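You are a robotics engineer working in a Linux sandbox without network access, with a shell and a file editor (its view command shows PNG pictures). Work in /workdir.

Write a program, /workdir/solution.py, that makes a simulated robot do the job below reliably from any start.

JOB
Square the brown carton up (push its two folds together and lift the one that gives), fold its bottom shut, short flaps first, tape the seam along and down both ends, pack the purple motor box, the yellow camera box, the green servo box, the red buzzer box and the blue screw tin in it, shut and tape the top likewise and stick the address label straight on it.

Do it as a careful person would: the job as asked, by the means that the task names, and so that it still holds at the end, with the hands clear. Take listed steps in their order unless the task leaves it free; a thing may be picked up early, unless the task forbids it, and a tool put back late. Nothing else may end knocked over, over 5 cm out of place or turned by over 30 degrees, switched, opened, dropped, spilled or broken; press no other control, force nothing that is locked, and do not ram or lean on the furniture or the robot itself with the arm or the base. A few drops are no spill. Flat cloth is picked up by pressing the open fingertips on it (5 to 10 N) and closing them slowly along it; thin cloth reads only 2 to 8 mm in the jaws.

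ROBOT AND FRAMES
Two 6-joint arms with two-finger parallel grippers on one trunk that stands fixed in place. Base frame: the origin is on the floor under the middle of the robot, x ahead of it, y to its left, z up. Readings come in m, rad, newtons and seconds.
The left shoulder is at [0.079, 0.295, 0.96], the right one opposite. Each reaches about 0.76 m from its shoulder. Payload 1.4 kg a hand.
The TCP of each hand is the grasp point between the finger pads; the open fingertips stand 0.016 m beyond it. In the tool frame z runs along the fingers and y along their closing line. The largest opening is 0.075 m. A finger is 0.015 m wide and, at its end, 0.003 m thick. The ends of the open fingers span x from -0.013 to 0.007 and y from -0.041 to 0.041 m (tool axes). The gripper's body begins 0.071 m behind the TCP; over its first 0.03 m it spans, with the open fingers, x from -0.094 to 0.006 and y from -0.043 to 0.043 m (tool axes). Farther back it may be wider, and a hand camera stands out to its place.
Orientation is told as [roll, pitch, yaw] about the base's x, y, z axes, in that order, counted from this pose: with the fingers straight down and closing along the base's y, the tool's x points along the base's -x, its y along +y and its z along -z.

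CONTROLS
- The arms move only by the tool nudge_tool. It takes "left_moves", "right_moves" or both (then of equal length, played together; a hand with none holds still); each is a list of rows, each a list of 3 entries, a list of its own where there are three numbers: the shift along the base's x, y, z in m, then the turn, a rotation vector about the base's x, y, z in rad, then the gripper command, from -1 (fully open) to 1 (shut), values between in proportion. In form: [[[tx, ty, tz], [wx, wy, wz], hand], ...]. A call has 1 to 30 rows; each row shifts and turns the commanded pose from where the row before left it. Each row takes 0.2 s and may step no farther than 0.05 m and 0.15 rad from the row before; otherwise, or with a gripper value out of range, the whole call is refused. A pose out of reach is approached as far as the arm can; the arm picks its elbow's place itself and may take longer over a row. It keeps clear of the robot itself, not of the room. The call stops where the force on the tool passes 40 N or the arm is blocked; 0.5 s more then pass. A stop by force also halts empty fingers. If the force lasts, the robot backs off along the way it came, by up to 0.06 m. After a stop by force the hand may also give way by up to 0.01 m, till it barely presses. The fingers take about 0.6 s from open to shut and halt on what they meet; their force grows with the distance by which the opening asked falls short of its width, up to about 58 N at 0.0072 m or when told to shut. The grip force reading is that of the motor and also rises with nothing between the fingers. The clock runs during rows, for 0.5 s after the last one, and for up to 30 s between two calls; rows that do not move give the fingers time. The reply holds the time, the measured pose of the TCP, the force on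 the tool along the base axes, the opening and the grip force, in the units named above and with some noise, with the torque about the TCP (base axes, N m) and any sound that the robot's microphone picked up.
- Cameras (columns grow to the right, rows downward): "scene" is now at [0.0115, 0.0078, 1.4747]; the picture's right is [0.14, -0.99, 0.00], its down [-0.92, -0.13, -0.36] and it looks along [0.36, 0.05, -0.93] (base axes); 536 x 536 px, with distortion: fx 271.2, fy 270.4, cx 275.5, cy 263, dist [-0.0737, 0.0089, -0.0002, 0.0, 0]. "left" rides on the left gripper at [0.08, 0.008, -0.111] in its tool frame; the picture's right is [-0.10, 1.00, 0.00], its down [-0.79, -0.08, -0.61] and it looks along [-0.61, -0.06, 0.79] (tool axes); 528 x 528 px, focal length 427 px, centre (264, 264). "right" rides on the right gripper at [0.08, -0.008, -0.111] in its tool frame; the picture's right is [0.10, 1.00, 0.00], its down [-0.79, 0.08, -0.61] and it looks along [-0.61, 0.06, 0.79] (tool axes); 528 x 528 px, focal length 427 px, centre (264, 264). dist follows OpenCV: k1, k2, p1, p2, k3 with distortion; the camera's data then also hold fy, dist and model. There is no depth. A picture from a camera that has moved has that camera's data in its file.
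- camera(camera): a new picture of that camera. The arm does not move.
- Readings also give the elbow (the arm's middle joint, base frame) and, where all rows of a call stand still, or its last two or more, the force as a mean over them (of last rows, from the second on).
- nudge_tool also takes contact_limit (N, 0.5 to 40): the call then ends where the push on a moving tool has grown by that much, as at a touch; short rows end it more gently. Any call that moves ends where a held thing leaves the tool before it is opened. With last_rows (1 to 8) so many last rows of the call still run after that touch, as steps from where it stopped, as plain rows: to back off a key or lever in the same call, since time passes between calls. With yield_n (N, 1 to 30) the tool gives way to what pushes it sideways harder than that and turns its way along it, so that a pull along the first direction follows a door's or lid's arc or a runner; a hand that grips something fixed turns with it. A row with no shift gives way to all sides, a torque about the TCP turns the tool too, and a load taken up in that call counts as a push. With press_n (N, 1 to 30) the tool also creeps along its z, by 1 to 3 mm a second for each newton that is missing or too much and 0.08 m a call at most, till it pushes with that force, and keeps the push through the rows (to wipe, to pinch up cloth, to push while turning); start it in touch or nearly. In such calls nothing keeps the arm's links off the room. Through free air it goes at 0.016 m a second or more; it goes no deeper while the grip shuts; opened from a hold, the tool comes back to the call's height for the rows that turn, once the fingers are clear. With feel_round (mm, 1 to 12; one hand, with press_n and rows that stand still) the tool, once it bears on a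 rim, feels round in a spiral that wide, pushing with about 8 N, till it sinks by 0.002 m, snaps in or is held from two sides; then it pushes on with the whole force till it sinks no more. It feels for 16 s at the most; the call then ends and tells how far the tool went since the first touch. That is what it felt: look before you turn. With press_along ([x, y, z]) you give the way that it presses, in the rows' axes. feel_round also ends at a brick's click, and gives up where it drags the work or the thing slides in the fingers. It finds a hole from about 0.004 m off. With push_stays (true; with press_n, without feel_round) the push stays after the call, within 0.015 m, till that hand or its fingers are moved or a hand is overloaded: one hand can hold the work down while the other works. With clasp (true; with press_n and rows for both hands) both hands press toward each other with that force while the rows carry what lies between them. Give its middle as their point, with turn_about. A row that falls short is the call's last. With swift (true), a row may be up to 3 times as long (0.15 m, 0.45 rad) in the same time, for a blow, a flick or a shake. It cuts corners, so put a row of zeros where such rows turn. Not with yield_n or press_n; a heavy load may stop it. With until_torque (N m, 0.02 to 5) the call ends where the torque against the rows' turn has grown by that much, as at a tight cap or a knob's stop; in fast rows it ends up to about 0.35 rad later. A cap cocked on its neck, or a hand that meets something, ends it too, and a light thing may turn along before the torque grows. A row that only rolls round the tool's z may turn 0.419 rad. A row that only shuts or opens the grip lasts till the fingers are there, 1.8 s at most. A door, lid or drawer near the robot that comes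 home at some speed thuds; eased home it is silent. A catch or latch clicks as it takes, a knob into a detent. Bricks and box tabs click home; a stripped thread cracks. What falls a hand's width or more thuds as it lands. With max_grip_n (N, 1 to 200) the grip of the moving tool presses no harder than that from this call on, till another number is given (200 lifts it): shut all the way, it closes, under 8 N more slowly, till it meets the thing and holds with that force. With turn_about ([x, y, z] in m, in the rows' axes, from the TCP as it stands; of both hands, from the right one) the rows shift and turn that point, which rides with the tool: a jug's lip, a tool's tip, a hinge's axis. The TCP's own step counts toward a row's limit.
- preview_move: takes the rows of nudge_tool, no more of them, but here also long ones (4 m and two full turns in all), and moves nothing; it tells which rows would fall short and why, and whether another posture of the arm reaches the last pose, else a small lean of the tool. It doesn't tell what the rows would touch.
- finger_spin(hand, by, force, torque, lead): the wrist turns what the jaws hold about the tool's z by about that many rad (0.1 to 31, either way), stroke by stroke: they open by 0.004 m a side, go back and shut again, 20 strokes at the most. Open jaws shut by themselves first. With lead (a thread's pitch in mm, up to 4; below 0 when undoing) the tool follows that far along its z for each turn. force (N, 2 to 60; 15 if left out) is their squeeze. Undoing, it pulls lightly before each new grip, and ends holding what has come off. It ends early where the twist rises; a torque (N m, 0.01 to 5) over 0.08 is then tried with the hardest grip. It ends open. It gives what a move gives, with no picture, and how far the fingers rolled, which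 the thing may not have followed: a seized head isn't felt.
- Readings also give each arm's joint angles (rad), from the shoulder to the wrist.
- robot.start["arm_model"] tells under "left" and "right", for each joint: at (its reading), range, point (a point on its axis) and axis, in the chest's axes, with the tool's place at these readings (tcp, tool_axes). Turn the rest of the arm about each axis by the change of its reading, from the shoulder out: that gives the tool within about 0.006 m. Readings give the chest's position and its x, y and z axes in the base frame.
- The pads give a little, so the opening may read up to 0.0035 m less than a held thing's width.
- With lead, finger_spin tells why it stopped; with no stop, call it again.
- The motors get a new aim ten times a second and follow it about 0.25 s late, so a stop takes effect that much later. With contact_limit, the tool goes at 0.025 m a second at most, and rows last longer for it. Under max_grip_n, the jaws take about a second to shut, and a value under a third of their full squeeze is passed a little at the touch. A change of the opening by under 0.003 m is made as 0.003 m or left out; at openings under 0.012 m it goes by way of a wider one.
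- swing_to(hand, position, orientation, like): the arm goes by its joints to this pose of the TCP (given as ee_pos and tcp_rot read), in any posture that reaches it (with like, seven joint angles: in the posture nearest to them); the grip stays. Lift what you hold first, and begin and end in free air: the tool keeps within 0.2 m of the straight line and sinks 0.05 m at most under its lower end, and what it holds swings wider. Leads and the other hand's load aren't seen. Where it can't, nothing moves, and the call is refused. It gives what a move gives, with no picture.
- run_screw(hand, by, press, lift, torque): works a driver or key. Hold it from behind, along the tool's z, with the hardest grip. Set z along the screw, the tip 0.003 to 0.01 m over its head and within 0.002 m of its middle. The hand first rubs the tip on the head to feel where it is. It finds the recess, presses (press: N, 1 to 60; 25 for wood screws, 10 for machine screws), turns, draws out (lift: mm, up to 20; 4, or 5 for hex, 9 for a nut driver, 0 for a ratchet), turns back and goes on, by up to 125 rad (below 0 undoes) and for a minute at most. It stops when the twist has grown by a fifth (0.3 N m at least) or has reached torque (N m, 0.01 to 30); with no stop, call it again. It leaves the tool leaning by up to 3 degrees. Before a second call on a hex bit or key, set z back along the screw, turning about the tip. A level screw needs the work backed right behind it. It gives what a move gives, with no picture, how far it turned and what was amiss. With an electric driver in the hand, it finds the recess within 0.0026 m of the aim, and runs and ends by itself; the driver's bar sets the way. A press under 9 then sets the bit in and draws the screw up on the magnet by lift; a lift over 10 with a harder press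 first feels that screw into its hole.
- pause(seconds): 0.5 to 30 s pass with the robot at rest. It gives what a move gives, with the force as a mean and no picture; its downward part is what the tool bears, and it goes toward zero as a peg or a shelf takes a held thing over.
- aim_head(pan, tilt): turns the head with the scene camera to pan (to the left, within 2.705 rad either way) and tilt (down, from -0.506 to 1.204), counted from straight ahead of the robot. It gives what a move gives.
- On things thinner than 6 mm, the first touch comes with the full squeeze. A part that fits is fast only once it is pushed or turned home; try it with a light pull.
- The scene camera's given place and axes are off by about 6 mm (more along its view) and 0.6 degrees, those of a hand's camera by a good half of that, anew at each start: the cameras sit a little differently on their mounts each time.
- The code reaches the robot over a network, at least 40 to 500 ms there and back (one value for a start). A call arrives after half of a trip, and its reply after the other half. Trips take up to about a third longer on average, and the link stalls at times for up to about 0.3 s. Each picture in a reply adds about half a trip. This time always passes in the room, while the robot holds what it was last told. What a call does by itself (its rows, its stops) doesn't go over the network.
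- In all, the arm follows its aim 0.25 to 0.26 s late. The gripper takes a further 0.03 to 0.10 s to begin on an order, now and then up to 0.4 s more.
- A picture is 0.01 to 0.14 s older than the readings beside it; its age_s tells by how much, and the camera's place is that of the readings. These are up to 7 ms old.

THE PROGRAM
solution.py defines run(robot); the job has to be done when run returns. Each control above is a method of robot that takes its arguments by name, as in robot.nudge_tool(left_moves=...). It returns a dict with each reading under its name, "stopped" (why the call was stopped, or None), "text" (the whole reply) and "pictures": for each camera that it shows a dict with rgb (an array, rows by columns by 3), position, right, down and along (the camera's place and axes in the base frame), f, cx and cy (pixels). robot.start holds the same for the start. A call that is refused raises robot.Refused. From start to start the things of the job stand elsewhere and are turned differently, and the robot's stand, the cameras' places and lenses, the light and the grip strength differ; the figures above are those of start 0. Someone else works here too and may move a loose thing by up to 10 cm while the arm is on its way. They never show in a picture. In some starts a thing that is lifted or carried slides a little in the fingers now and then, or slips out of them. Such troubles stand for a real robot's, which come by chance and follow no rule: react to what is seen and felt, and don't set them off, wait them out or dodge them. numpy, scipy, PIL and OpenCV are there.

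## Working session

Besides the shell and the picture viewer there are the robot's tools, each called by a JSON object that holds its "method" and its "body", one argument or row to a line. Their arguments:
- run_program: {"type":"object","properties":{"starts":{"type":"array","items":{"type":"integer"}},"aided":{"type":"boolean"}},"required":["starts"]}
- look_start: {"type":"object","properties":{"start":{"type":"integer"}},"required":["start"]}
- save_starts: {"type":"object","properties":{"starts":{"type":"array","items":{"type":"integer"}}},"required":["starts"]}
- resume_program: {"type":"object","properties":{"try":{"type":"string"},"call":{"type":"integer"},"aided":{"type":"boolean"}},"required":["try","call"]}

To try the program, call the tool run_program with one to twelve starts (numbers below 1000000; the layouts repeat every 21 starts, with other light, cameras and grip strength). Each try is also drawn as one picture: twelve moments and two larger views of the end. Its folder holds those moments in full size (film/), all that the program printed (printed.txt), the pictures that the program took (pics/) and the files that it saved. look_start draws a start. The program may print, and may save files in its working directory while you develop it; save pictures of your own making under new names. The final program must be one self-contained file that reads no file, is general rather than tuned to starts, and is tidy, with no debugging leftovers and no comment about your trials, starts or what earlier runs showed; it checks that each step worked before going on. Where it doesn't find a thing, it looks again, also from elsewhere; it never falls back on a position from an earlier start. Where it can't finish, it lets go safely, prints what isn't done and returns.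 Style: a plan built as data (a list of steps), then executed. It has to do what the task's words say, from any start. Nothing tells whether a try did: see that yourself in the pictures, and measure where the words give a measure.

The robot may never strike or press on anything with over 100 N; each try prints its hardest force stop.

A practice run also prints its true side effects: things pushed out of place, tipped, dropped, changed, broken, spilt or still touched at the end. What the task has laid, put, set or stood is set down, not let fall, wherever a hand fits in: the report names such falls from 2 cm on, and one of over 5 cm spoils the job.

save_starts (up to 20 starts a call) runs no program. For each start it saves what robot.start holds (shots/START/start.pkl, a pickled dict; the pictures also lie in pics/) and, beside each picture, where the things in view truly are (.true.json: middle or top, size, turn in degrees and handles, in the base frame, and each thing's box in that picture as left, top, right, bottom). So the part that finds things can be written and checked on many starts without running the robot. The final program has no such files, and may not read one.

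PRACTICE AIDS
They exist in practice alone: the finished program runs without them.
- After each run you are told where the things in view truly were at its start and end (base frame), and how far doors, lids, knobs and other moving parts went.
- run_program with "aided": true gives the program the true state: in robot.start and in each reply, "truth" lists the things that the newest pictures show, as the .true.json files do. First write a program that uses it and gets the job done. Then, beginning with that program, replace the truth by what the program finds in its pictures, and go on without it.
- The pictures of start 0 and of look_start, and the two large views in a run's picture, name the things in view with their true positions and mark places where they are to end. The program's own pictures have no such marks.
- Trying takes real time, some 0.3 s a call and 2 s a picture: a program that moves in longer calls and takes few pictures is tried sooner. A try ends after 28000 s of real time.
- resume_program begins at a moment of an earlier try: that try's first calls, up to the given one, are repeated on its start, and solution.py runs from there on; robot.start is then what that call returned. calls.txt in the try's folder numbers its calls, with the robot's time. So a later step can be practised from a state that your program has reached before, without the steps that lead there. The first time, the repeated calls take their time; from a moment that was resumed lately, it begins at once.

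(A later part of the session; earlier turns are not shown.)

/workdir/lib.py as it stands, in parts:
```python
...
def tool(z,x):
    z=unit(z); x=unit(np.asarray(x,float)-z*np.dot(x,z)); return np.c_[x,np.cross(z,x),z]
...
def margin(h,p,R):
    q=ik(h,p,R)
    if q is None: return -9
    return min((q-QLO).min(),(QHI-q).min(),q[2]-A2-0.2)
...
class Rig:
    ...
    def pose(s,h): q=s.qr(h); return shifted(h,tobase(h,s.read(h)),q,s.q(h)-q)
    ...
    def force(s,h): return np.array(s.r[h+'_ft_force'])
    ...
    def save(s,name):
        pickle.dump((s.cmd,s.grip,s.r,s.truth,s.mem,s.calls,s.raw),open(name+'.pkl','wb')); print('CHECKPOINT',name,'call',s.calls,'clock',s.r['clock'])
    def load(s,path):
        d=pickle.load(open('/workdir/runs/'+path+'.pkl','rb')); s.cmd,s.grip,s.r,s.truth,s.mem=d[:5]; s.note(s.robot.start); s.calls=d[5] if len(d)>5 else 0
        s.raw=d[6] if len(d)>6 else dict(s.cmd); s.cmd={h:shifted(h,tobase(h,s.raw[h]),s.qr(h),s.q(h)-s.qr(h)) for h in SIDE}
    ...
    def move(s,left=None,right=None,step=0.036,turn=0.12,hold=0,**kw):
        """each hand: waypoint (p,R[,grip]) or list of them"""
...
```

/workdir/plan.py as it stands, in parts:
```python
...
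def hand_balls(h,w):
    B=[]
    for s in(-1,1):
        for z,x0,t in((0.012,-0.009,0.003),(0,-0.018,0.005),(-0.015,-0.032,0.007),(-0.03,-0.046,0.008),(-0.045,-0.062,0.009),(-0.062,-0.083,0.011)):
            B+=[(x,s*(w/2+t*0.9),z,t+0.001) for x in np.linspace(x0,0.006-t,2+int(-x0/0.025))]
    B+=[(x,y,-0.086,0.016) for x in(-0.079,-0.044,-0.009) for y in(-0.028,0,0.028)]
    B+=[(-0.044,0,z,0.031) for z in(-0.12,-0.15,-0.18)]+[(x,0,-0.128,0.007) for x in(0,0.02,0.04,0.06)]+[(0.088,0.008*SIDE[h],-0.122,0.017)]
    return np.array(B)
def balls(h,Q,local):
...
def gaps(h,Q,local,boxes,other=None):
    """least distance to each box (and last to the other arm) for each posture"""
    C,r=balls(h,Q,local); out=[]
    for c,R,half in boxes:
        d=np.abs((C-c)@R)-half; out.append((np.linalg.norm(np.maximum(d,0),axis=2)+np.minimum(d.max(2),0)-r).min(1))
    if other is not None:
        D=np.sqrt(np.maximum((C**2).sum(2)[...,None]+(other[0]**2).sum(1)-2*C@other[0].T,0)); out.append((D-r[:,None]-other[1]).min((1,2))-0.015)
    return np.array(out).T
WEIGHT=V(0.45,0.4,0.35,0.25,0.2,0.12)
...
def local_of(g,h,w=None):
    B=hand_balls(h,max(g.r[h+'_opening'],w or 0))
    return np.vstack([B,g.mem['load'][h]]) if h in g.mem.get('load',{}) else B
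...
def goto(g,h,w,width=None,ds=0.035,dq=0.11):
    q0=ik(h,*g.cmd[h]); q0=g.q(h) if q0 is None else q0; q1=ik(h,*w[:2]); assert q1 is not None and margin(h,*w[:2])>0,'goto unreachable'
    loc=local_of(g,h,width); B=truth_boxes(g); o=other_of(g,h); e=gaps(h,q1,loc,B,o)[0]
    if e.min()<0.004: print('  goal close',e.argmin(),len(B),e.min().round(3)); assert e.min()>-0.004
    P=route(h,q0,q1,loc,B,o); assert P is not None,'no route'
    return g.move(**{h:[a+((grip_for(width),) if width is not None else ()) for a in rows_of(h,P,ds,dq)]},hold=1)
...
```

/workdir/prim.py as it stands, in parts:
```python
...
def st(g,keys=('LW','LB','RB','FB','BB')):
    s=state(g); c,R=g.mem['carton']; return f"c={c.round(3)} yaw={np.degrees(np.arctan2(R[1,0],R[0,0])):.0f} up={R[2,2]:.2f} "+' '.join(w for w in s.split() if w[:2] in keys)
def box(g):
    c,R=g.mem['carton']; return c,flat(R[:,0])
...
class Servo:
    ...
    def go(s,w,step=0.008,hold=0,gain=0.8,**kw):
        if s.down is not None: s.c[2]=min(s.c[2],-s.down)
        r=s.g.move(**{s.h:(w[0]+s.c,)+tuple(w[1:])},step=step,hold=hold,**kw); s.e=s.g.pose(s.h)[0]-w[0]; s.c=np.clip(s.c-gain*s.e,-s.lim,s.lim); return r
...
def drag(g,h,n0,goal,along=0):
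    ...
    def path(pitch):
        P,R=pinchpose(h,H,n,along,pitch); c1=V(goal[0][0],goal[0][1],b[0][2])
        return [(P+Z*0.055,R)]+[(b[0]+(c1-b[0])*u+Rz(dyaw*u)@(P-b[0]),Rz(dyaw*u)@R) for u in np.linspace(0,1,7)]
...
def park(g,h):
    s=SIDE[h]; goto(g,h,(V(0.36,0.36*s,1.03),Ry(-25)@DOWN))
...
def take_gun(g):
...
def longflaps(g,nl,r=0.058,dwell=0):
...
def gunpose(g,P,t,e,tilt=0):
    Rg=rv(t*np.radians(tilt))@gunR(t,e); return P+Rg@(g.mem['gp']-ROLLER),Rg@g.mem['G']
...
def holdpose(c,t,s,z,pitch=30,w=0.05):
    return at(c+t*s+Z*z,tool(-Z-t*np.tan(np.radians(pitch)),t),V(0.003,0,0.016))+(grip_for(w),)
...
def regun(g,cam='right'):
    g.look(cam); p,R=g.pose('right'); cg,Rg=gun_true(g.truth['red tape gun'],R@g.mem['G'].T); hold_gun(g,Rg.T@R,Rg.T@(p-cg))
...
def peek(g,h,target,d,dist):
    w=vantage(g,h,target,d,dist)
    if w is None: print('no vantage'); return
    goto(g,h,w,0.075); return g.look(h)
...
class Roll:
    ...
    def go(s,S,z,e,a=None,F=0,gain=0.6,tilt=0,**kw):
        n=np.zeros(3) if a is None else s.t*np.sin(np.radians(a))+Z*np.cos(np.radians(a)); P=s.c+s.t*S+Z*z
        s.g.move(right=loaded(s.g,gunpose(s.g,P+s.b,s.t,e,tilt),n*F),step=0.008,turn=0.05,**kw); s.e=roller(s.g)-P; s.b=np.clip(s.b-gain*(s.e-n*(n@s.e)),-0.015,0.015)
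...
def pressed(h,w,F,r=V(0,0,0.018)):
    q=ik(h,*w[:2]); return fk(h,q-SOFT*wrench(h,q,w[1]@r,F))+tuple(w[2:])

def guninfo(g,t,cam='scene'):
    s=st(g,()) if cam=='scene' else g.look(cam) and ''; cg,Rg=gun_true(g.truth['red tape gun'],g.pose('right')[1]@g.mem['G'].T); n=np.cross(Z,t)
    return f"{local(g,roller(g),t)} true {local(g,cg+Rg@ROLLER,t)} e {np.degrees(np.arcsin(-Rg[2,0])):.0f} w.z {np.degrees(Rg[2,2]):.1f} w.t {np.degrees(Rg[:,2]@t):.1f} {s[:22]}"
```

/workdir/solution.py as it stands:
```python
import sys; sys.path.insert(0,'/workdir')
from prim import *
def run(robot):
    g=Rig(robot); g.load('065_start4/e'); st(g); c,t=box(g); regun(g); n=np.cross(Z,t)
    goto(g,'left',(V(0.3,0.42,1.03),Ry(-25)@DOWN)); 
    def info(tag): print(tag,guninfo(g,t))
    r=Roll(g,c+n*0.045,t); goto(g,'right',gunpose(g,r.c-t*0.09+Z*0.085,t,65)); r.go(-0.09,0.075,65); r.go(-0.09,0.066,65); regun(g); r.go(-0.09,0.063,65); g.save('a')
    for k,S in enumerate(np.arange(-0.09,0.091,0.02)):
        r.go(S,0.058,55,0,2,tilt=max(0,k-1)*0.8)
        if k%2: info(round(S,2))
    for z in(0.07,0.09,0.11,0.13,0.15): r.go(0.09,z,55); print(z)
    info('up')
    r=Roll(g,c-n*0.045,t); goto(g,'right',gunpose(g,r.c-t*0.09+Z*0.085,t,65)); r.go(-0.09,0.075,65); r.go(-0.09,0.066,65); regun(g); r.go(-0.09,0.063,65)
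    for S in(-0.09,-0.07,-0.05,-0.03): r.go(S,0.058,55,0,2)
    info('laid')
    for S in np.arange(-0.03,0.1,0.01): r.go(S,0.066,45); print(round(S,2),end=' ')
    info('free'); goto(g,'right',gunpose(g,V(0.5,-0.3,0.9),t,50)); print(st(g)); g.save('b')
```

View /workdir/v/a.png

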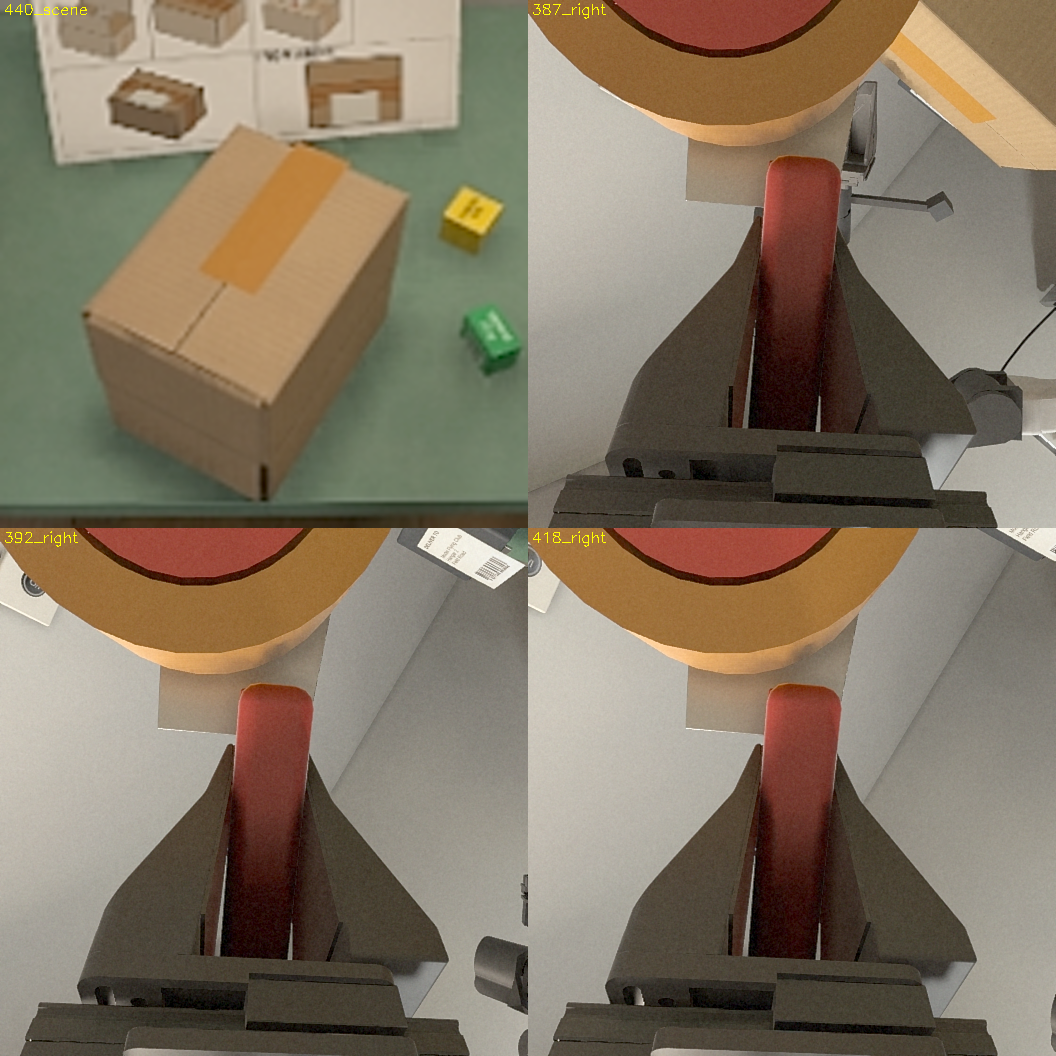

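```bash
cd /workdir; for r in 056 058 059 060 062 063; do echo "== $r"; grep -v "^$" runs/${r}*/printed.txt | cut -c1-110 | head -32; done; tail -n 12 runs/059*/solution.py | cut -c1-260;  tail -n 9 runs/060*/solution.py | cut -c1-260
```

```text
== 056
[-0.0487 -0.0203  0.0083] [-0.2766 -3.5756 -1.0336]
near [-126.4   16.7   -7.9] [10.3  2.5 -1.2] [ 9.  2. 20.] c=[0.488 0.007 0.861] yaw=148 up=-1.00 FB=88 BB=87
-0.128 [-123.5   12.6    0.3] [10.3  1.2 -1.7] [ 9.  3. 19.] c=[0.488 0.007 0.861] yaw=148 up=-1.00 FB=88 BB=8
-0.122 [-123.    12.9    0.4] [11.1  1.6 -0.9] [ 9.  3. 19.] c=[0.488 0.007 0.861] yaw=148 up=-1.00 FB=88 BB=8
-0.116 [-122.5   12.3    0.8] [10.3  2.  -1.2] [10.  3. 18.] c=[0.488 0.007 0.861] yaw=148 up=-1.00 FB=88 BB=8
-0.11 [-122.2   11.5    1.5] [ 9.6  1.5 -1.1] [ 9.  3. 17.] c=[0.488 0.007 0.861] yaw=148 up=-1.00 FB=88 BB=87
CHECKPOINT a call 239 clock 294.4
0.01 [-122.6    7.5   10.5] [ 2.4 -1.2 -7.4] [ 9.  2. 17.] c=[0.488 0.007 0.861] yaw=148 up=-1.00 FB=88 BB=87
0.02 [-123.     7.    22.7] [-1.1 -1.6 -7.8] [ 8.  1. 15.] c=[0.488 0.007 0.861] yaw=148 up=-1.00 FB=88 BB=87
0.03 [-123.4    7.9   33.2] [-1.8 -1.8 -8.7] [ 8.  1. 13.] c=[0.488 0.007 0.861] yaw=148 up=-1.00 FB=88 BB=87
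0.04 [-122.1    8.3   43.7] [-7.4 -2.1 -7.6] [ 9.  1. 11.] c=[0.488 0.007 0.861] yaw=148 up=-1.00 FB=88 BB=87
0.047 [-119.6    7.9   47.6] [-7.7 -2.7 -8.5] [ 9.  2. 10.] c=[0.488 0.007 0.861] yaw=148 up=-1.00 FB=88 BB=87
CHECKPOINT b call 250 clock 300.6
30 [-120.4    8.5   47.1] [7.  0.5 0.3] [ 6.  4. 11.] c=[0.489 0.008 0.861] yaw=148 up=-1.00 FB=88 BB=87
60 [-119.2    7.4   50.4] [-0.3 -1.9 -7.7] [ 4.  5. 13.] c=[0.489 0.008 0.861] yaw=148 up=-1.00 FB=88 BB=87
90 [-117.4    9.4   53.5] [10.3  0.9  1.3] [ 1.  6. 13.] c=[0.489 0.008 0.861] yaw=148 up=-1.00 FB=88 BB=87
-0.1 [-108.7   10.3   55.3] [9.9 1.1 1.5] [-0.  7. 13.] c=[0.486 0.01  0.861] yaw=149 up=-1.00 BB=88 FB=89
  SOUND heard rip
-0.085 [-86.4   2.   59.4] [6.8 2.  3. ] [-1.  6. 11.] c=[0.486 0.011 0.861] yaw=149 up=-1.00 BB=88 FB=89
-0.07 [-69.8   1.8  59.6] [6.  1.4 2.6] [0. 4. 8.] c=[0.486 0.011 0.861] yaw=149 up=-1.00 BB=88 FB=89
CHECKPOINT c call 263 clock 308.0
taken
== 058
  SOUND heard rip
off [-69.4   3.1  59.4] [5.2 2.8 1.2] [0. 4. 8.] c=[0.486 0.011 0.861] yaw=149 up=-1.00 BB=88 FB=89
-0.055 [-53.7   0.7  59.7] [3.9 0.9 2.1] [-0.  3.  6.] c=[0.486 0.011 0.861] yaw=149 up=-1.00 BB=88 FB=89
  SOUND heard rip
-0.04 [-42.    0.9  60.1] [5.1 1.6 2.9] [-0.  3.  4.] c=[0.486 0.011 0.861] yaw=149 up=-1.00 BB=88 FB=89
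  SOUND heard rip
-0.02 [-26.7   0.   60.5] [5.3 1.6 3.2] [-1.  3.  3.] c=[0.486 0.011 0.861] yaw=149 up=-1.00 BB=88 FB=89
  SOUND heard rip
0.0 [-3.4 -3.5 61.2] [5.2 2.6 3. ] [-1.  2.  1.] c=[0.486 0.011 0.861] yaw=149 up=-1.00 BB=88 FB=89
  SOUND heard rip
0.02 [13.7 -4.3 61.4] [4.9 1.8 3.9] [-2.  1. -1.] c=[0.486 0.011 0.861] yaw=149 up=-1.00 BB=88 FB=89
CHECKPOINT a call 278 clock 323.3
['brown carton', 'purple motor box', 'brown carton inside', 'yellow camera box', 'green servo box', 'red buzze
== 059
[-0.0525 -0.0199  0.0093] [-1.3213 -3.6129 -1.7554]
  SOUND heard rip
0.04 [42.2 -2.3 60.3] [4.8 3.5 2.6] [-1.  0.  4.] c=[0.486 0.011 0.861] yaw=149 up=-1.00 BB=88 FB=89
  SOUND heard rip
0.06 [56.5  0.  60.9] [3.7 2.5 2.5] [-2.  1.  4.] c=[0.486 0.011 0.861] yaw=149 up=-1.00 BB=88 FB=89
  SOUND heard rip
0.08 [79.8  0.8 62. ] [ 1.1 -0.1  1.2] [-1.  1.  4.] c=[0.486 0.011 0.861] yaw=149 up=-1.00 BB=88 FB=89
  SOUND heard rip
0.1 [97.7  2.1 63.1] [ 0.4 -0.8  2.1] [-1.  2.  4.] c=[0.486 0.011 0.861] yaw=149 up=-1.00 BB=88 FB=89
0.11 [106.3   2.   63.8] [-0.7 -1.7  0.6] [-1.  2.  4.] c=[0.486 0.011 0.861] yaw=149 up=-1.00 BB=88 FB=89
CHECKPOINT a call 293 clock 341.7
30 [123.5   7.3  47.7] [ 0.2 -3.7 -3.6] [1. 2. 7.] c=[0.487 0.01  0.861] yaw=149 up=-1.00 BB=88 FB=89
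60 [127.8   7.5  44.6] [-0.9 -3.7 -4.3] [3. 3. 9.] c=[0.487 0.01  0.861] yaw=149 up=-1.00 BB=88 FB=89
90 [128.1   7.9  41.3] [-0.5 -3.2 -3.2] [ 4.  3. 10.] c=[0.487 0.01  0.861] yaw=149 up=-1.00 BB=88 FB=89
0.035 [126.2  12.   29.6] [ 0.2 -0.8 -1.5] [ 4.  4. 12.] c=[0.487 0.01  0.861] yaw=149 up=-1.00 BB=88 FB=89
0.02 [125.6  11.4  15.9] [-0.7  0.7 -1.7] [ 5.  5. 13.] c=[0.487 0.01  0.861] yaw=149 up=-1.00 BB=88 FB=89
0.008 [126.5  10.1   4.9] [-1.1  0.1 -1.8] [ 5.  5. 13.] c=[0.487 0.01  0.861] yaw=149 up=-1.00 BB=88 FB=89
0 [126.1  10.5  -3.5] [-0.6  0.5 -1.9] [ 5.  5. 14.] c=[0.487 0.01  0.861] yaw=149 up=-1.00 BB=88 FB=89
CHECKPOINT b call 309 clock 349.2
52 [126.    5.3  -1.5] [-0.9  0.6 -6.6] [ 5.  4. 14.] c=[0.488 0.01  0.861] yaw=149 up=-1.00 BB=88 FB=89
60 [127.2   9.6  -2.5] [-0.1  1.6 -7.5] [ 5.  4. 15.] c=[0.49  0.009 0.861] yaw=150 up=-1.00 BB=88 FB=89
68 [128.3  11.   -1.7] [-0.8  0.7 -7.4] [ 4.  4. 15.] c=[0.498 0.003 0.861] yaw=149 up=-1.00 BB=88 FB=89
  SOUND heard snap
76 [138.3  10.7   2.2] [-3.8 -4.6 -6.4] [ 4.  5. 14.] c=[0.502 0.    0.861] yaw=149 up=-1.00 BB=88 FB=89
CHECKPOINT c call 321 clock 355.7
== 060
c=[0.502 0.    0.861] yaw=149 up=-1.00 LW=90 LB=92 BB=88 FB=88
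no vantage
CHECKPOINT a call 331 clock 370.3
== 062
0 [104.2   0.8  65.4] [-3.  2.  0.] c=[0.486 0.011 0.861] yaw=149 up=-1.00 
20 [123.8   1.8  54.8] [2. 1. 2.] c=[0.486 0.011 0.861] yaw=149 up=-1.00 
45 [122.    0.   55.7] [2. 1. 2.] c=[0.486 0.011 0.861] yaw=149 up=-1.00 
70 [123.4   0.7  52.2] [2. 1. 2.] c=[0.486 0.011 0.861] yaw=149 up=-1.00 
90 [124.1   0.   48.6] [2. 1. 1.] c=[0.486 0.011 0.861] yaw=149 up=-1.00 
0.04 [122.7   0.3  40.4] [2. 1. 0.] c=[0.487 0.01  0.861] yaw=149 up=-1.00 
0.03 [122.1   0.3  31.5] [ 2.  1. -1.] c=[0.487 0.01  0.861] yaw=149 up=-1.00 
0.02 [119.    1.3  21.1] [ 3.  2. -1.] c=[0.49  0.008 0.861] yaw=150 up=-1.00 
0.01 [119.2   0.6  10.1] [ 3.  3. -1.] c=[0.493 0.006 0.861] yaw=150 up=-1.00 
0 [120.8  -0.9  -0.6] [ 3.  3. -1.] c=[0.495 0.005 0.861] yaw=150 up=-1.00 
-0.01 [121.3  -1.1 -10.3] [ 3.  3. -1.] c=[0.497 0.004 0.861] yaw=150 up=-1.00 
CHECKPOINT b call 316 clock 353.7
52 [119.1  -7.6  -6.6] [ 1. -1. -3.] c=[0.502 0.001 0.861] yaw=150 up=-1.00 
60 [125.1  -5.2  -9.6] [-0. -3. -3.] c=[ 0.508 -0.003  0.861] yaw=150 up=-1.00 
68 [132.1  -4.9  -9.7] [-1. -5. -3.] c=[ 0.517 -0.009  0.861] yaw=150 up=-1.00 
76 [141.3  -4.8  -7.8] [-2. -7. -5.] c=[ 0.527 -0.014  0.861] yaw=150 up=-1.00 
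  SOUND heard snap
c=[ 0.527 -0.014  0.862] yaw=150 up=-1.00 LW=90 LB=92 BB=88 FB=88
CHECKPOINT c call 328 clock 367.1
== 063
sidehold (-0.03, 50, -40, 0) [-0.0017  0.0115]
  goal close 21 21 -0.014
Traceback (most recent call last):
  File "solution.py", line 6, in run
    w=sidehold(g,c,t); goto(g,'left',(w[0]+Z*0.03,w[1]),0); g.move(left=w,step=0.01); g.move(left=pressed('lef
                       ~~~~^^^^^^^^^^^^^^^^^^^^^^^^^^^^^^^
  File "/workdir/plan.py", line 95, in goto
    if e.min()<0.004: print('  goal close',e.argmin(),len(B),e.min().round(3)); assert e.min()>-0.004
                                                                                       ^^^^^^^^^^^^^^
AssertionError
    def info(tag): print(tag,local(g,roller(g),t),g.force('right'),(s.c*1000).round(),st(g,('FB','BB')))
    n=np.cross(t,Z); peek(g,'left',c+t*0.12+Z*0.03,-n*0.8-Z*0.3-t*0.1,0.28)
    def go(S,z,e,nrm):
        s.go(W(S,z,e),gain=0,step=0.006,turn=0.05); s.c-=0.5*(s.e-nrm*(s.e@nrm))
    for S,e in((0.04,64),(0.06,58),(0.08,52),(0.10,47),(0.11,45)): go(S,0.055,e,Z); info(S)
    g.look('left'); g.mem['sc']=s.c; g.save('a')
    for a in(30,60,90): s.go(W(0.112+0.010*np.sin(np.radians(a)),0.047+0.010*np.cos(np.radians(a)),44),gain=0.5); info(a)
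    g.look('left')
    for z in(0.035,0.02,0.008,0): s.go(W(0.122,z,44),gain=0.5); info(z)
    g.look('left'); g.mem['sc']=s.c; g.save('b')
    for e in(52,60,68,76): s.go(W(0.123,0,e),gain=0.5,turn=0.05); info(e); g.look('left')
    g.save('c')
import sys; sys.path.insert(0,'/workdir')
from prim import *
def run(robot):
    g=Rig(robot); g.load('059_start4/c'); c,t=box(g)
    p,R=g.cmd['right']; g.move(right=[(p+t*0.03,R)],step=0.01); g.look('left'); g.move(right=[(p+t*0.03+Z*0.08,R)]); g.look('left')
    goto(g,'right',gunpose(g,V(0.5,-0.3,0.9),t,50)); print(st(g)); c,t=box(g); n=np.cross(t,Z)
    peek(g,'left',c+t*0.112+Z*0.02,-t*0.6-n*0.6-Z*0.4,0.2)
    peek(g,'left',c-t*0.112+Z*0.02,t*0.4-n*0.8-Z*0.3,0.22)
    park(g,'left'); g.look(); g.save('a')
```

```bash
cd /workdir; python - <<'E'
import cv2,glob,numpy as np
ims=[]
for r,k in (('060',-1),('062',-1),('064',-1),('064',5),('064',7),('064',9)):
    f=sorted(glob.glob(f'runs/{r}*/pics/*scene.png'))[k]; im=cv2.imread(f)[170:320,205:355]; im=cv2.resize(im,(520,520),interpolation=cv2.INTER_CUBIC); im=(255*(im/255.)**0.7).astype(np.uint8); cv2.putText(im,f[5:8]+f[-14:-10],(3,14),0,0.5,(0,255,255),1); ims.append(im)
cv2.imwrite('v/a.png',np.vstack([np.hstack(ims[:3]),np.hstack(ims[3:])]))
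E
```

```text
(no output)
```

View /workdir/v/a.png

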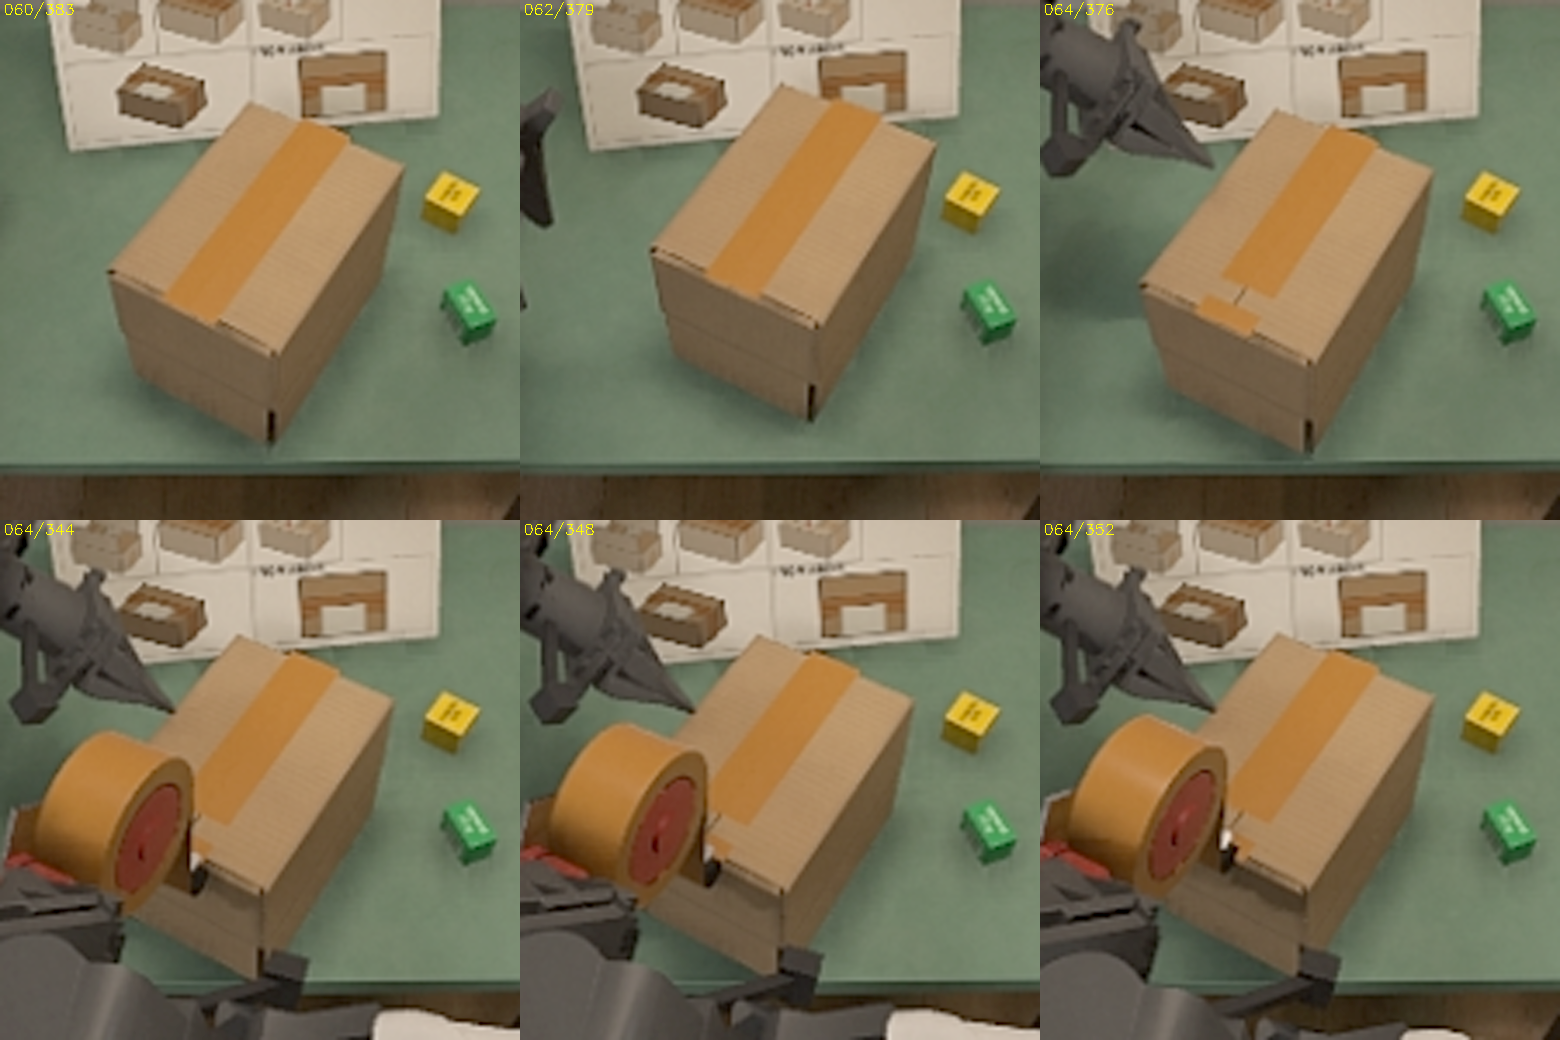

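```bash
cd /workdir
tail -n +3 runs/055*/solution.py | cut -c1-330; cut -c1-200 runs/055*/printed.txt; tail -n +3 runs/054*/solution.py | cut -c1-330; tail -n +3 runs/049*/solution.py | cut -c1-330; cat t16.py
```

```text
def run(robot):
    g=Rig(robot); g.load('054_start4/d'); print(st(g)); c,t=box(g)
    goto(g,'left',holdpose(c,t,0.075,0.115),0.055); s=Servo(g,'left')
    s.go(holdpose(c,t,0.075,0.10,w=0.055))
    for z in(0.085,0.07,0.058,0.05,0.047): s.go(holdpose(c,t,0.075,z,w=0.055-(0.085-z)*0.5))
    print(g.force('left'),s.e,s.c,st(g)); g.move(left=(g.cmd['left'][0]-Z*0.003,None),hold=2); print(g.force('left'),st(g)); g.look('left')
    c,t=box(g); W=lambda s,z,e:gunpose(g,c+t*s+Z*z,t,e)
    goto(g,'right',W(-0.17,0.0,76)); s=Servo(g,'right',lim=0.04)
    for k in range(3): s.go(W(-0.15,0.0,76))
    g.look('right'); print(st(g)); cg,Rg=gun_true(g.truth['red tape gun']); print('roller',local(g,roller(g),t),local(g,cg+Rg@ROLLER,t),np.degrees(logr(Rg@gunR(t,76).T)),s.c)
    g.mem['sc']=s.c; g.save('a')
c=[0.488 0.005 0.861] yaw=149 up=-1.00 LW=88 LB=92 BB=52
[ 2.4 -1.4  7.9] [ 0.0026 -0.0022  0.001 ] [-0.0065  0.0013 -0.0049] c=[0.489 0.007 0.861] yaw=148 up=-1.00 LW=88 LB=92 FB=86 BB=85 RB=93
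[ 1.4 -1.2  7.3] c=[0.489 0.007 0.861] yaw=148 up=-1.00 LW=88 LB=92 FB=88 BB=87 RB=93
c=[0.489 0.008 0.861] yaw=148 up=-1.00 LW=88 LB=92 FB=88 BB=87 RB=93
roller [-134.2   15.8   -6.5] [-141.8    0.9    3.3] [-1.0922  3.8796 -0.6755] [0.009  0.0022 0.0188]
CHECKPOINT a call 227 clock 287.3
def run(robot):
    g=Rig(robot); g.load('049_start4/a')
    n=Rz(60)@X
    longflaps(g,n,dwell=10); g.save('b')
    park(g,'left'); park(g,'right'); print(st(g)); take_gun(g); print(st(g)); g.save('d')
def run(robot):
    g=Rig(robot); g.load('047_start4/c'); park(g,'right'); print(st(g))
    drag(g,'left',-X,(V(0.47,0.0),Rz(150)@X)); g.save('a')
    n=Rz(60)@X
    longflap(g,'left',n,dwell=10); g.save('b')
    longflap(g,'right',-n,dwell=10); g.save('c')
    park(g,'left'); park(g,'right'); take_gun(g); print(st(g)); g.save('d')
from ov import *
g=G('059_start4/a'); g.mem['G']=graspR(20,-1); g.mem['gp']=V(-0.053,-0.018,0.005); hold_gun(g,g.mem['G'],g.mem['gp'])
locR=np.vstack([hand_balls('right',0.022),g.mem['load']['right']]); locL=hand_balls('left',0.0); locA=hand_balls('left',0.04)
P1=[(-.135,-.055,78),(-.122,0.0,78),(-.11,.011,76),(-.07,.011,76)]; P2=[(0,.011,65),(.05,.011,55),(.11,.011,42),(.124,-.055,40),(.13,-.055,60),(.155,-.055,76)]
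def rpath(c,t,P):
    Q=[]
    for s,z,e in P:
        w=gunpose(g,c+t*s+Z*z,t,e)
        if margin('right',*w)<0.08: return None
        Q.append(ik('right',*w))
    return np.array(Q)
def best(c,t,Q,pts,loc,both=False):
    C,r=balls('right',Q,locR); oth=(C.reshape(-1,3),np.tile(r,len(Q))); n=np.cross(t,Z); out=[]; cand=[]
    for s,l in pts:
        for pitch in(0,15,30,45,55):
            for az in range(-120,121,30) if pitch else[0]:
                d=Rz(az)@-t; z=-Z+d*np.tan(np.radians(pitch))
                for roll in range(0,360,45):
                    R=tool(z,Rz(roll)@t)
                    if both:
                        if abs(unit(z)@n)>0.01 or roll%180: continue
                    w=at(c+t*s+n*l,R,V(0,0,0.018))
                    if margin('left',*w)>0.08: cand.append((ik('left',*w),(s,l,pitch,az,roll)))
    if not cand: return None
    gp=gaps('left',[a[0] for a in cand],loc,[(c-Z*0.06,np.c_[t,np.cross(Z,t),Z],V(.113,.078,.058))],oth); sc=np.where(gp[:,0]>-0.004,gp[:,1],-1); i=sc.argmax(); return round(sc[i]*1000),cand[i][1]
for psi in(105,120,135,150,165,180):
  for cc in((0.42,0.0),(0.48,0.0),(0.45,0.08),(0.45,-0.06)):
    t=Rz(psi)@X; o=[]
    for top in(0.908,0.836):
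        c=V(*cc,top); Q1,Q2=rpath(c,t,P1),rpath(c,t,P2)
        if Q1 is None or Q2 is None: o=None; break
        o.append((best(c,t,Q1,[(0.09,0)],locA,True),best(c,t,Q2[2:],[(s,0.06) for s in(-0.09,-0.04,0.02)],locL)))
    if o: print(psi,cc,o)
```

```bash
cd /workdir; cat >> prim.py <<'E'
def sidehold(g,c,t,top=0.0475):
    n=np.cross(t,Z); path=[(s,.011,e) for s,e in zip(np.linspace(-.03,.11,6),np.linspace(68,42,6))]+[(.124,-.02,40),(.124,-.055,40),(.13,-.055,60),(.145,-.055,70)]
    Q=[ik('right',*gunpose(g,c+t*s+Z*(top+z),t,e)) for s,z,e in path]
    C,r=balls('right',[q for q in Q[3:] if q is not None],local_of(g,'right')); oth=(C.reshape(-1,3),np.tile(r,len(C))); cand=[]
    for s in(-0.075,-0.05):
        for pitch in(30,40,50,60):
            for az in range(-100,1,20):
                for roll in range(0,360,30):
                    w=at(c+t*s+n*0.046+Z*top,tool(-Z+Rz(az)@-t*np.tan(np.radians(pitch)),Rz(roll)@t),V(0,0,0.018))
                    if min(margin('left',*w),margin('left',w[0]+Z*0.03,w[1]))>0.1: cand.append((ik('left',*w),w,(s,pitch,az,roll)))
    gp=gaps('left',[a[0] for a in cand],hand_balls('left',0),[(c,np.c_[t,-n,Z],V(.113,.078,.046))],oth)
    sc=np.where(gp[:,0]>-0.003,np.minimum(gp[:,1],0.06),-1)-0.01*np.array([np.linalg.norm((a[0]-g.q('left'))*WEIGHT) for a in cand])-0.0003*np.array([a[2][1] for a in cand]); i=sc.argmax(); print('sidehold',cand[i][2],gp[i]); return cand[i][1]
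E
cat > solution.py <<'E'
import sys; sys.path.insert(0,'/workdir')
from prim import *
def run(robot):
    g=Rig(robot); g.load('049_start4/a'); print(st(g))
    drag(g,'left',-X+Y,(V(0.455,-0.01),Rz(165)@X)) if 0 else drag(g,'left',Rz(60)@X,(V(0.455,-0.01),Rz(165)@X)); g.save('a')
    longflaps(g,Rz(75)@X,dwell=10); park(g,'left'); park(g,'right'); print(st(g)); take_gun(g); print(st(g)); g.save('b')
    c,t=box(g)
    goto(g,'left',holdpose(c,t,0.08,0.115,45),0.055); s=Servo(g,'left'); s.go(holdpose(c,t,0.08,0.10,45,w=0.055))
    for z in(0.085,0.07,0.058,0.05,0.047): s.go(holdpose(c,t,0.08,z,45,w=0.055-(0.085-z)*0.5))
    g.move(left=(g.cmd['left'][0]-Z*0.003,None),hold=2); print(g.force('left'),st(g)); c,t=box(g)
    goto(g,'right',gunpose(g,c-t*0.16-Z*0.008,t,78)); regun(g); r=Roll(g,c,t)
    r.go(-0.145,-0.008,78); r.go(-0.14,-0.008,78); regun(g); r.go(-0.135,-0.008,78); print(guninfo(g,t)); g.mem['b']=r.b; g.save('c')
E
```

```text
(no output)
```

{"method": "resume_program", "body": {
  "try": "049_start4",
  "call": 168,
  "aided": true
}}

```text
start 4: the program ran to its end; ended at 300 s after 68 calls; force stops 0; side effects: pc carton back bottom is still touched; pc carton front bottom is still touched; pc gun is still touched; picture: runs/067_start4/film.png
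truly, at the start (base frame, m): brown carton middle [0.453, 0.122, 0.742], turned -90.0 degrees; purple motor box middle [0.457, 0.342, 0.764], turned 11.0 degrees; brown carton inside top [0.414, 0.122, 0.818], turned -90.0 degrees; yellow camera box middle [0.638, -0.199, 0.758], turned -35.0 degrees; green servo box middle [0.503, -0.2, 0.757], turned -158.0 degrees; red buzzer box middle [0.374, 0.324, 0.753], turned 97.0 degrees; blue screw tin middle [0.631, -0.108, 0.756], turned -2.0 degrees; address label middle [0.608, 0.371, 0.815], turned -114.0 degrees; brown carton left bottom flap middle [0.373, 0.157, 0.748], turned to 0.0 degrees (shut 90.0, open 0.0); brown carton front bottom flap middle [0.37, 0.122, 0.742], turned to 0.0 degrees (shut 90.0, open 0.0); brown carton left wall middle [0.453, 0.157, 0.748], turned to 2.0 degrees (shut 90.0, open 0.0); brown carton left top flap middle [0.533, 0.158, 0.748], turned to 0.0 degrees (shut 90.0, open 0.0); red tape gun middle [0.534, -0.318, 0.769], turned 3.0 degrees; brown carton front top flap middle [0.537, 0.122, 0.742], turned to 0.0 degrees (shut 90.0, open 0.0); brown carton back bottom flap middle [0.37, -0.028, 0.751], turned to 0.0 degrees (shut 90.0, open 0.0); brown carton back wall middle [0.454, -0.028, 0.751], turned to 178.0 degrees (shut 90.0, open 0.0)
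truly, at the end (base frame, m): brown carton middle [0.431, -0.087, 0.861], turned -16.0 degrees; purple motor box middle [0.457, 0.342, 0.764], turned 11.0 degrees; yellow camera box middle [0.638, -0.199, 0.758], turned -35.0 degrees; green servo box middle [0.503, -0.2, 0.757], turned -158.0 degrees; red buzzer box middle [0.374, 0.324, 0.753], turned 97.0 degrees; blue screw tin middle [0.631, -0.108, 0.756], turned -2.0 degrees; address label middle [0.608, 0.371, 0.815], turned -114.0 degrees; brown carton left bottom flap middle [0.384, 0.005, 0.902], turned to 92.0 degrees (shut 90.0, open 0.0); brown carton left wall middle [0.348, 0.018, 0.861], turned to 87.4 degrees (shut 90.0, open 0.0); red tape gun middle [0.61, -0.059, 1.007], turned -18.0 degrees; brown carton front bottom flap middle [0.442, -0.05, 0.908], turned to 88.8 degrees (shut 90.0, open 0.0); brown carton back bottom flap middle [0.47, 0.022, 0.907], turned to 89.8 degrees (shut 90.0, open 0.0); brown carton back wall middle [0.48, 0.059, 0.861], turned to 92.6 degrees (shut 90.0, open 0.0); brown carton left top flap middle [0.349, 0.017, 0.781], turned to 1.1 degrees (shut 90.0, open 0.0); brown carton front top flap middle [0.431, -0.086, 0.778], turned to 0.5 degrees (shut 90.0, open 0.0); brown carton back top flap middle [0.48, 0.058, 0.778], turned to 1.0 degrees (shut 90.0, open 0.0)
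truly, parts that move: brown carton left bottom flap turns from 90 (shut) to 0 (open) degrees: 0 at the start, 0 to 172 on the way, 92 at the end; brown carton front bottom flap turns from 90 (shut) to 0 (open) degrees: 0 at the start, -1.4 to 90.4 on the way, 88.8 at the end; brown carton left wall turns from 90 (shut) to 0 (open) degrees: 2 at the start, 2 to 102.4 on the way, 87.4 at the end; brown carton left top flap turns from 90 (shut) to 0 (open) degrees: 0 at the start, 0 to 1.3 on the way, 1.1 at the end; brown carton front top flap turns from 90 (shut) to 0 (open) degrees: 0 at the start, -0.3 to 1.4 on the way, 0.5 at the end; brown carton back bottom flap turns from 90 (shut) to 0 (open) degrees: 0 at the start, -18.6 to 90.4 on the way, 89.8 at the end; brown carton back wall turns from 90 (shut) to 0 (open) degrees: 178 at the start, 45 to 178 on the way, 92.6 at the end; brown carton right wall turns from 90 (shut) to 0 (open) degrees: 2 at the start, 2 to 135 on the way, 87.4 at the end
c=[0.484 0.001 0.861] yaw=150 up=-1.00 LW=87 FB=-0 LB=92 RB=94 BB=-6
drag pitch 28
dragged c=[ 0.454 -0.012  0.861] yaw=163 up=-1.00 LW=87 BB=-4 LB=92 RB=93 FB=-0
CHECKPOINT a call 179 clock 213.9
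30 (array([7.3, 4.6, 3.9]), array([ 1.,  5., -2.]), array([ -5., -15.,   6.])) (array([-6.1, -8.2,  1.9]), array([-3., -3., -2.]), array([ 8., 10.,  2.])) c=[ 0.456 -0.014  0.861] yaw=163 up=-1.00 LW=87 BB=22 FB=26 LB=92 RB=93
60 (array([-5.8,  8.7,  0.3]), array([ 0., -2.,  3.]), array([ -6., -15.,   4.])) (array([-8.7, -8.9,  1. ]), array([-1.,  1.,  0.]), array([11., 12.,  4.])) c=[ 0.455 -0.013  0.861] yaw=163 up=-1.00 LW=87 FB=60 BB=57 LB=92 RB=93
90 (array([-4.7,  4.5,  2.9]), array([-2., -5.,  5.]), array([-2., -5., -1.])) (array([-2.1, -2. ,  6.1]), array([3., 5., 3.]), array([ 6.,  2., -4.])) c=[ 0.456 -0.014  0.861] yaw=163 up=-1.00 LW=88 FB=87 BB=86 LB=92
c=[ 0.456 -0.014  0.861] yaw=163 up=-1.00 LW=88 BB=90 FB=90 LB=92
folded c=[ 0.456 -0.014  0.861] yaw=163 up=-1.00 LW=88 FB=53 BB=53 LB=92 RB=93
c=[ 0.455 -0.014  0.861] yaw=163 up=-1.00 LW=88 FB=53 BB=53 LB=92
 t=277.7 right p=[ 0.4731 -0.4325  0.8759] err=[-0.2 -8.4 -9.1] rot=[-2.6  0.4  0.1] F=[ 1.2  0.  -7. ] T=[-0.35, -0.07, -0.06] open=0.0217 g=54.2
c=[ 0.456 -0.014  0.861] yaw=162 up=-1.00 BB=53 LB=92
CHECKPOINT b call 219 clock 277.7
[0.4 0.  7.5] c=[ 0.455 -0.015  0.861] yaw=163 up=-1.00 LW=87 LB=92 FB=89 BB=90
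[-139.8   -4.    -6.4] true [-138.2   -3.6   -6.2] e 78 w.z 0.1 w.t -0.7 c=[ 0.455 -0.015  0.86
CHECKPOINT c call 236 clock 300.2
```

```bash
cd /workdir; cat > solution.py <<'E'
import sys; sys.path.insert(0,'/workdir')
from prim import *
def run(robot):
    g=Rig(robot); g.load('067_start4/c'); c,t=box(g); r=Roll(g,c,t); r.b=g.mem['b']; n=np.cross(t,Z)
    def info(tag): print(tag,guninfo(g,t))
    r.go(-0.128,-0.008,78); r.go(-0.124,-0.008,78,-90,1); r.go(-0.124,-0.008,78,-90,2.5); info('wall')
    for z in(0.005,0.02,0.035,0.043): r.go(-0.124,z,78,-90,2.5); info(z)
    for a,F in((-70,1.5),(-45,1.5),(-20,1.5),(0,2)): r.go(-0.1135+0.0105*np.sin(np.radians(a)),0.047+0.0105*np.cos(np.radians(a)),77,a,F); info(a)
    for S,e in((-0.095,76),(-0.075,75),(-0.06,74)): r.go(S,0.058,e,0,2.5); info(S)
    g.save('a')
    p,R=g.cmd['left']; g.move(left=[(p+Z*0.02,R),(p+Z*0.025+n*0.11+t*0.02,R,1.0)],step=0.02)
    for S,e in((-0.03,68),(0,62),(0.03,57),(0.055,52)): r.go(S,0.058,e,0,2.5); info(S)
    w=sidehold(g,c,t); goto(g,'left',(w[0]+Z*0.03,w[1]),0); s=Servo(g,'left'); s.go((w[0]+Z*0.015,w[1])); s.go((w[0]+Z*0.006,w[1])); w=(w[0]+s.c*V(1,1,0),w[1]); g.move(left=w,step=0.01); g.move(left=pressed('left',w,Z*8),step=0.004,turn=0.03,hold=2); print(g.pose('left')[0]-w[0]); g.save('b')
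    for S,e,F in((0.08,47,2.5),(0.095,43,2),(0.104,41,1.5),(0.109,40,1)): r.go(S,0.058,e,0,F); info(S)
    for a in(0,45,90): r.go(0.1135+0.012*np.sin(np.radians(a)),0.047+0.012*np.cos(np.radians(a)),38); info(a)
    g.mem['b']=r.b; g.save('c')
    for z,F in((0.041,1),(0.04,2.5),(0.03,2.5),(0.015,2.5),(0,2.5),(-0.012,2.5)): r.go(0.124,z,38,90,F); info(z)
    g.mem['b']=r.b; g.save('d')
    for e in(46,54,62): r.go(0.124+max(0,e-52)*0.0006,-0.012,e,90,2); info(e)
    p,R=g.cmd['right']; g.move(right=[(p+t*0.05,R)],step=0.01); print('away'); g.move(right=[(p+t*0.05+Z*0.09,R)],step=0.01)
    g.move(left=(w[0]+Z*0.03,w[1])); park(g,'left'); goto(g,'right',gunpose(g,V(0.5,-0.3,0.9),t,50)); print(st(g)); g.save('e')
    peek(g,'left',c-t*0.113+Z*0.02,t*0.5-Z*0.6-n*0.7,0.2)
E
```

```text
(no output)
```

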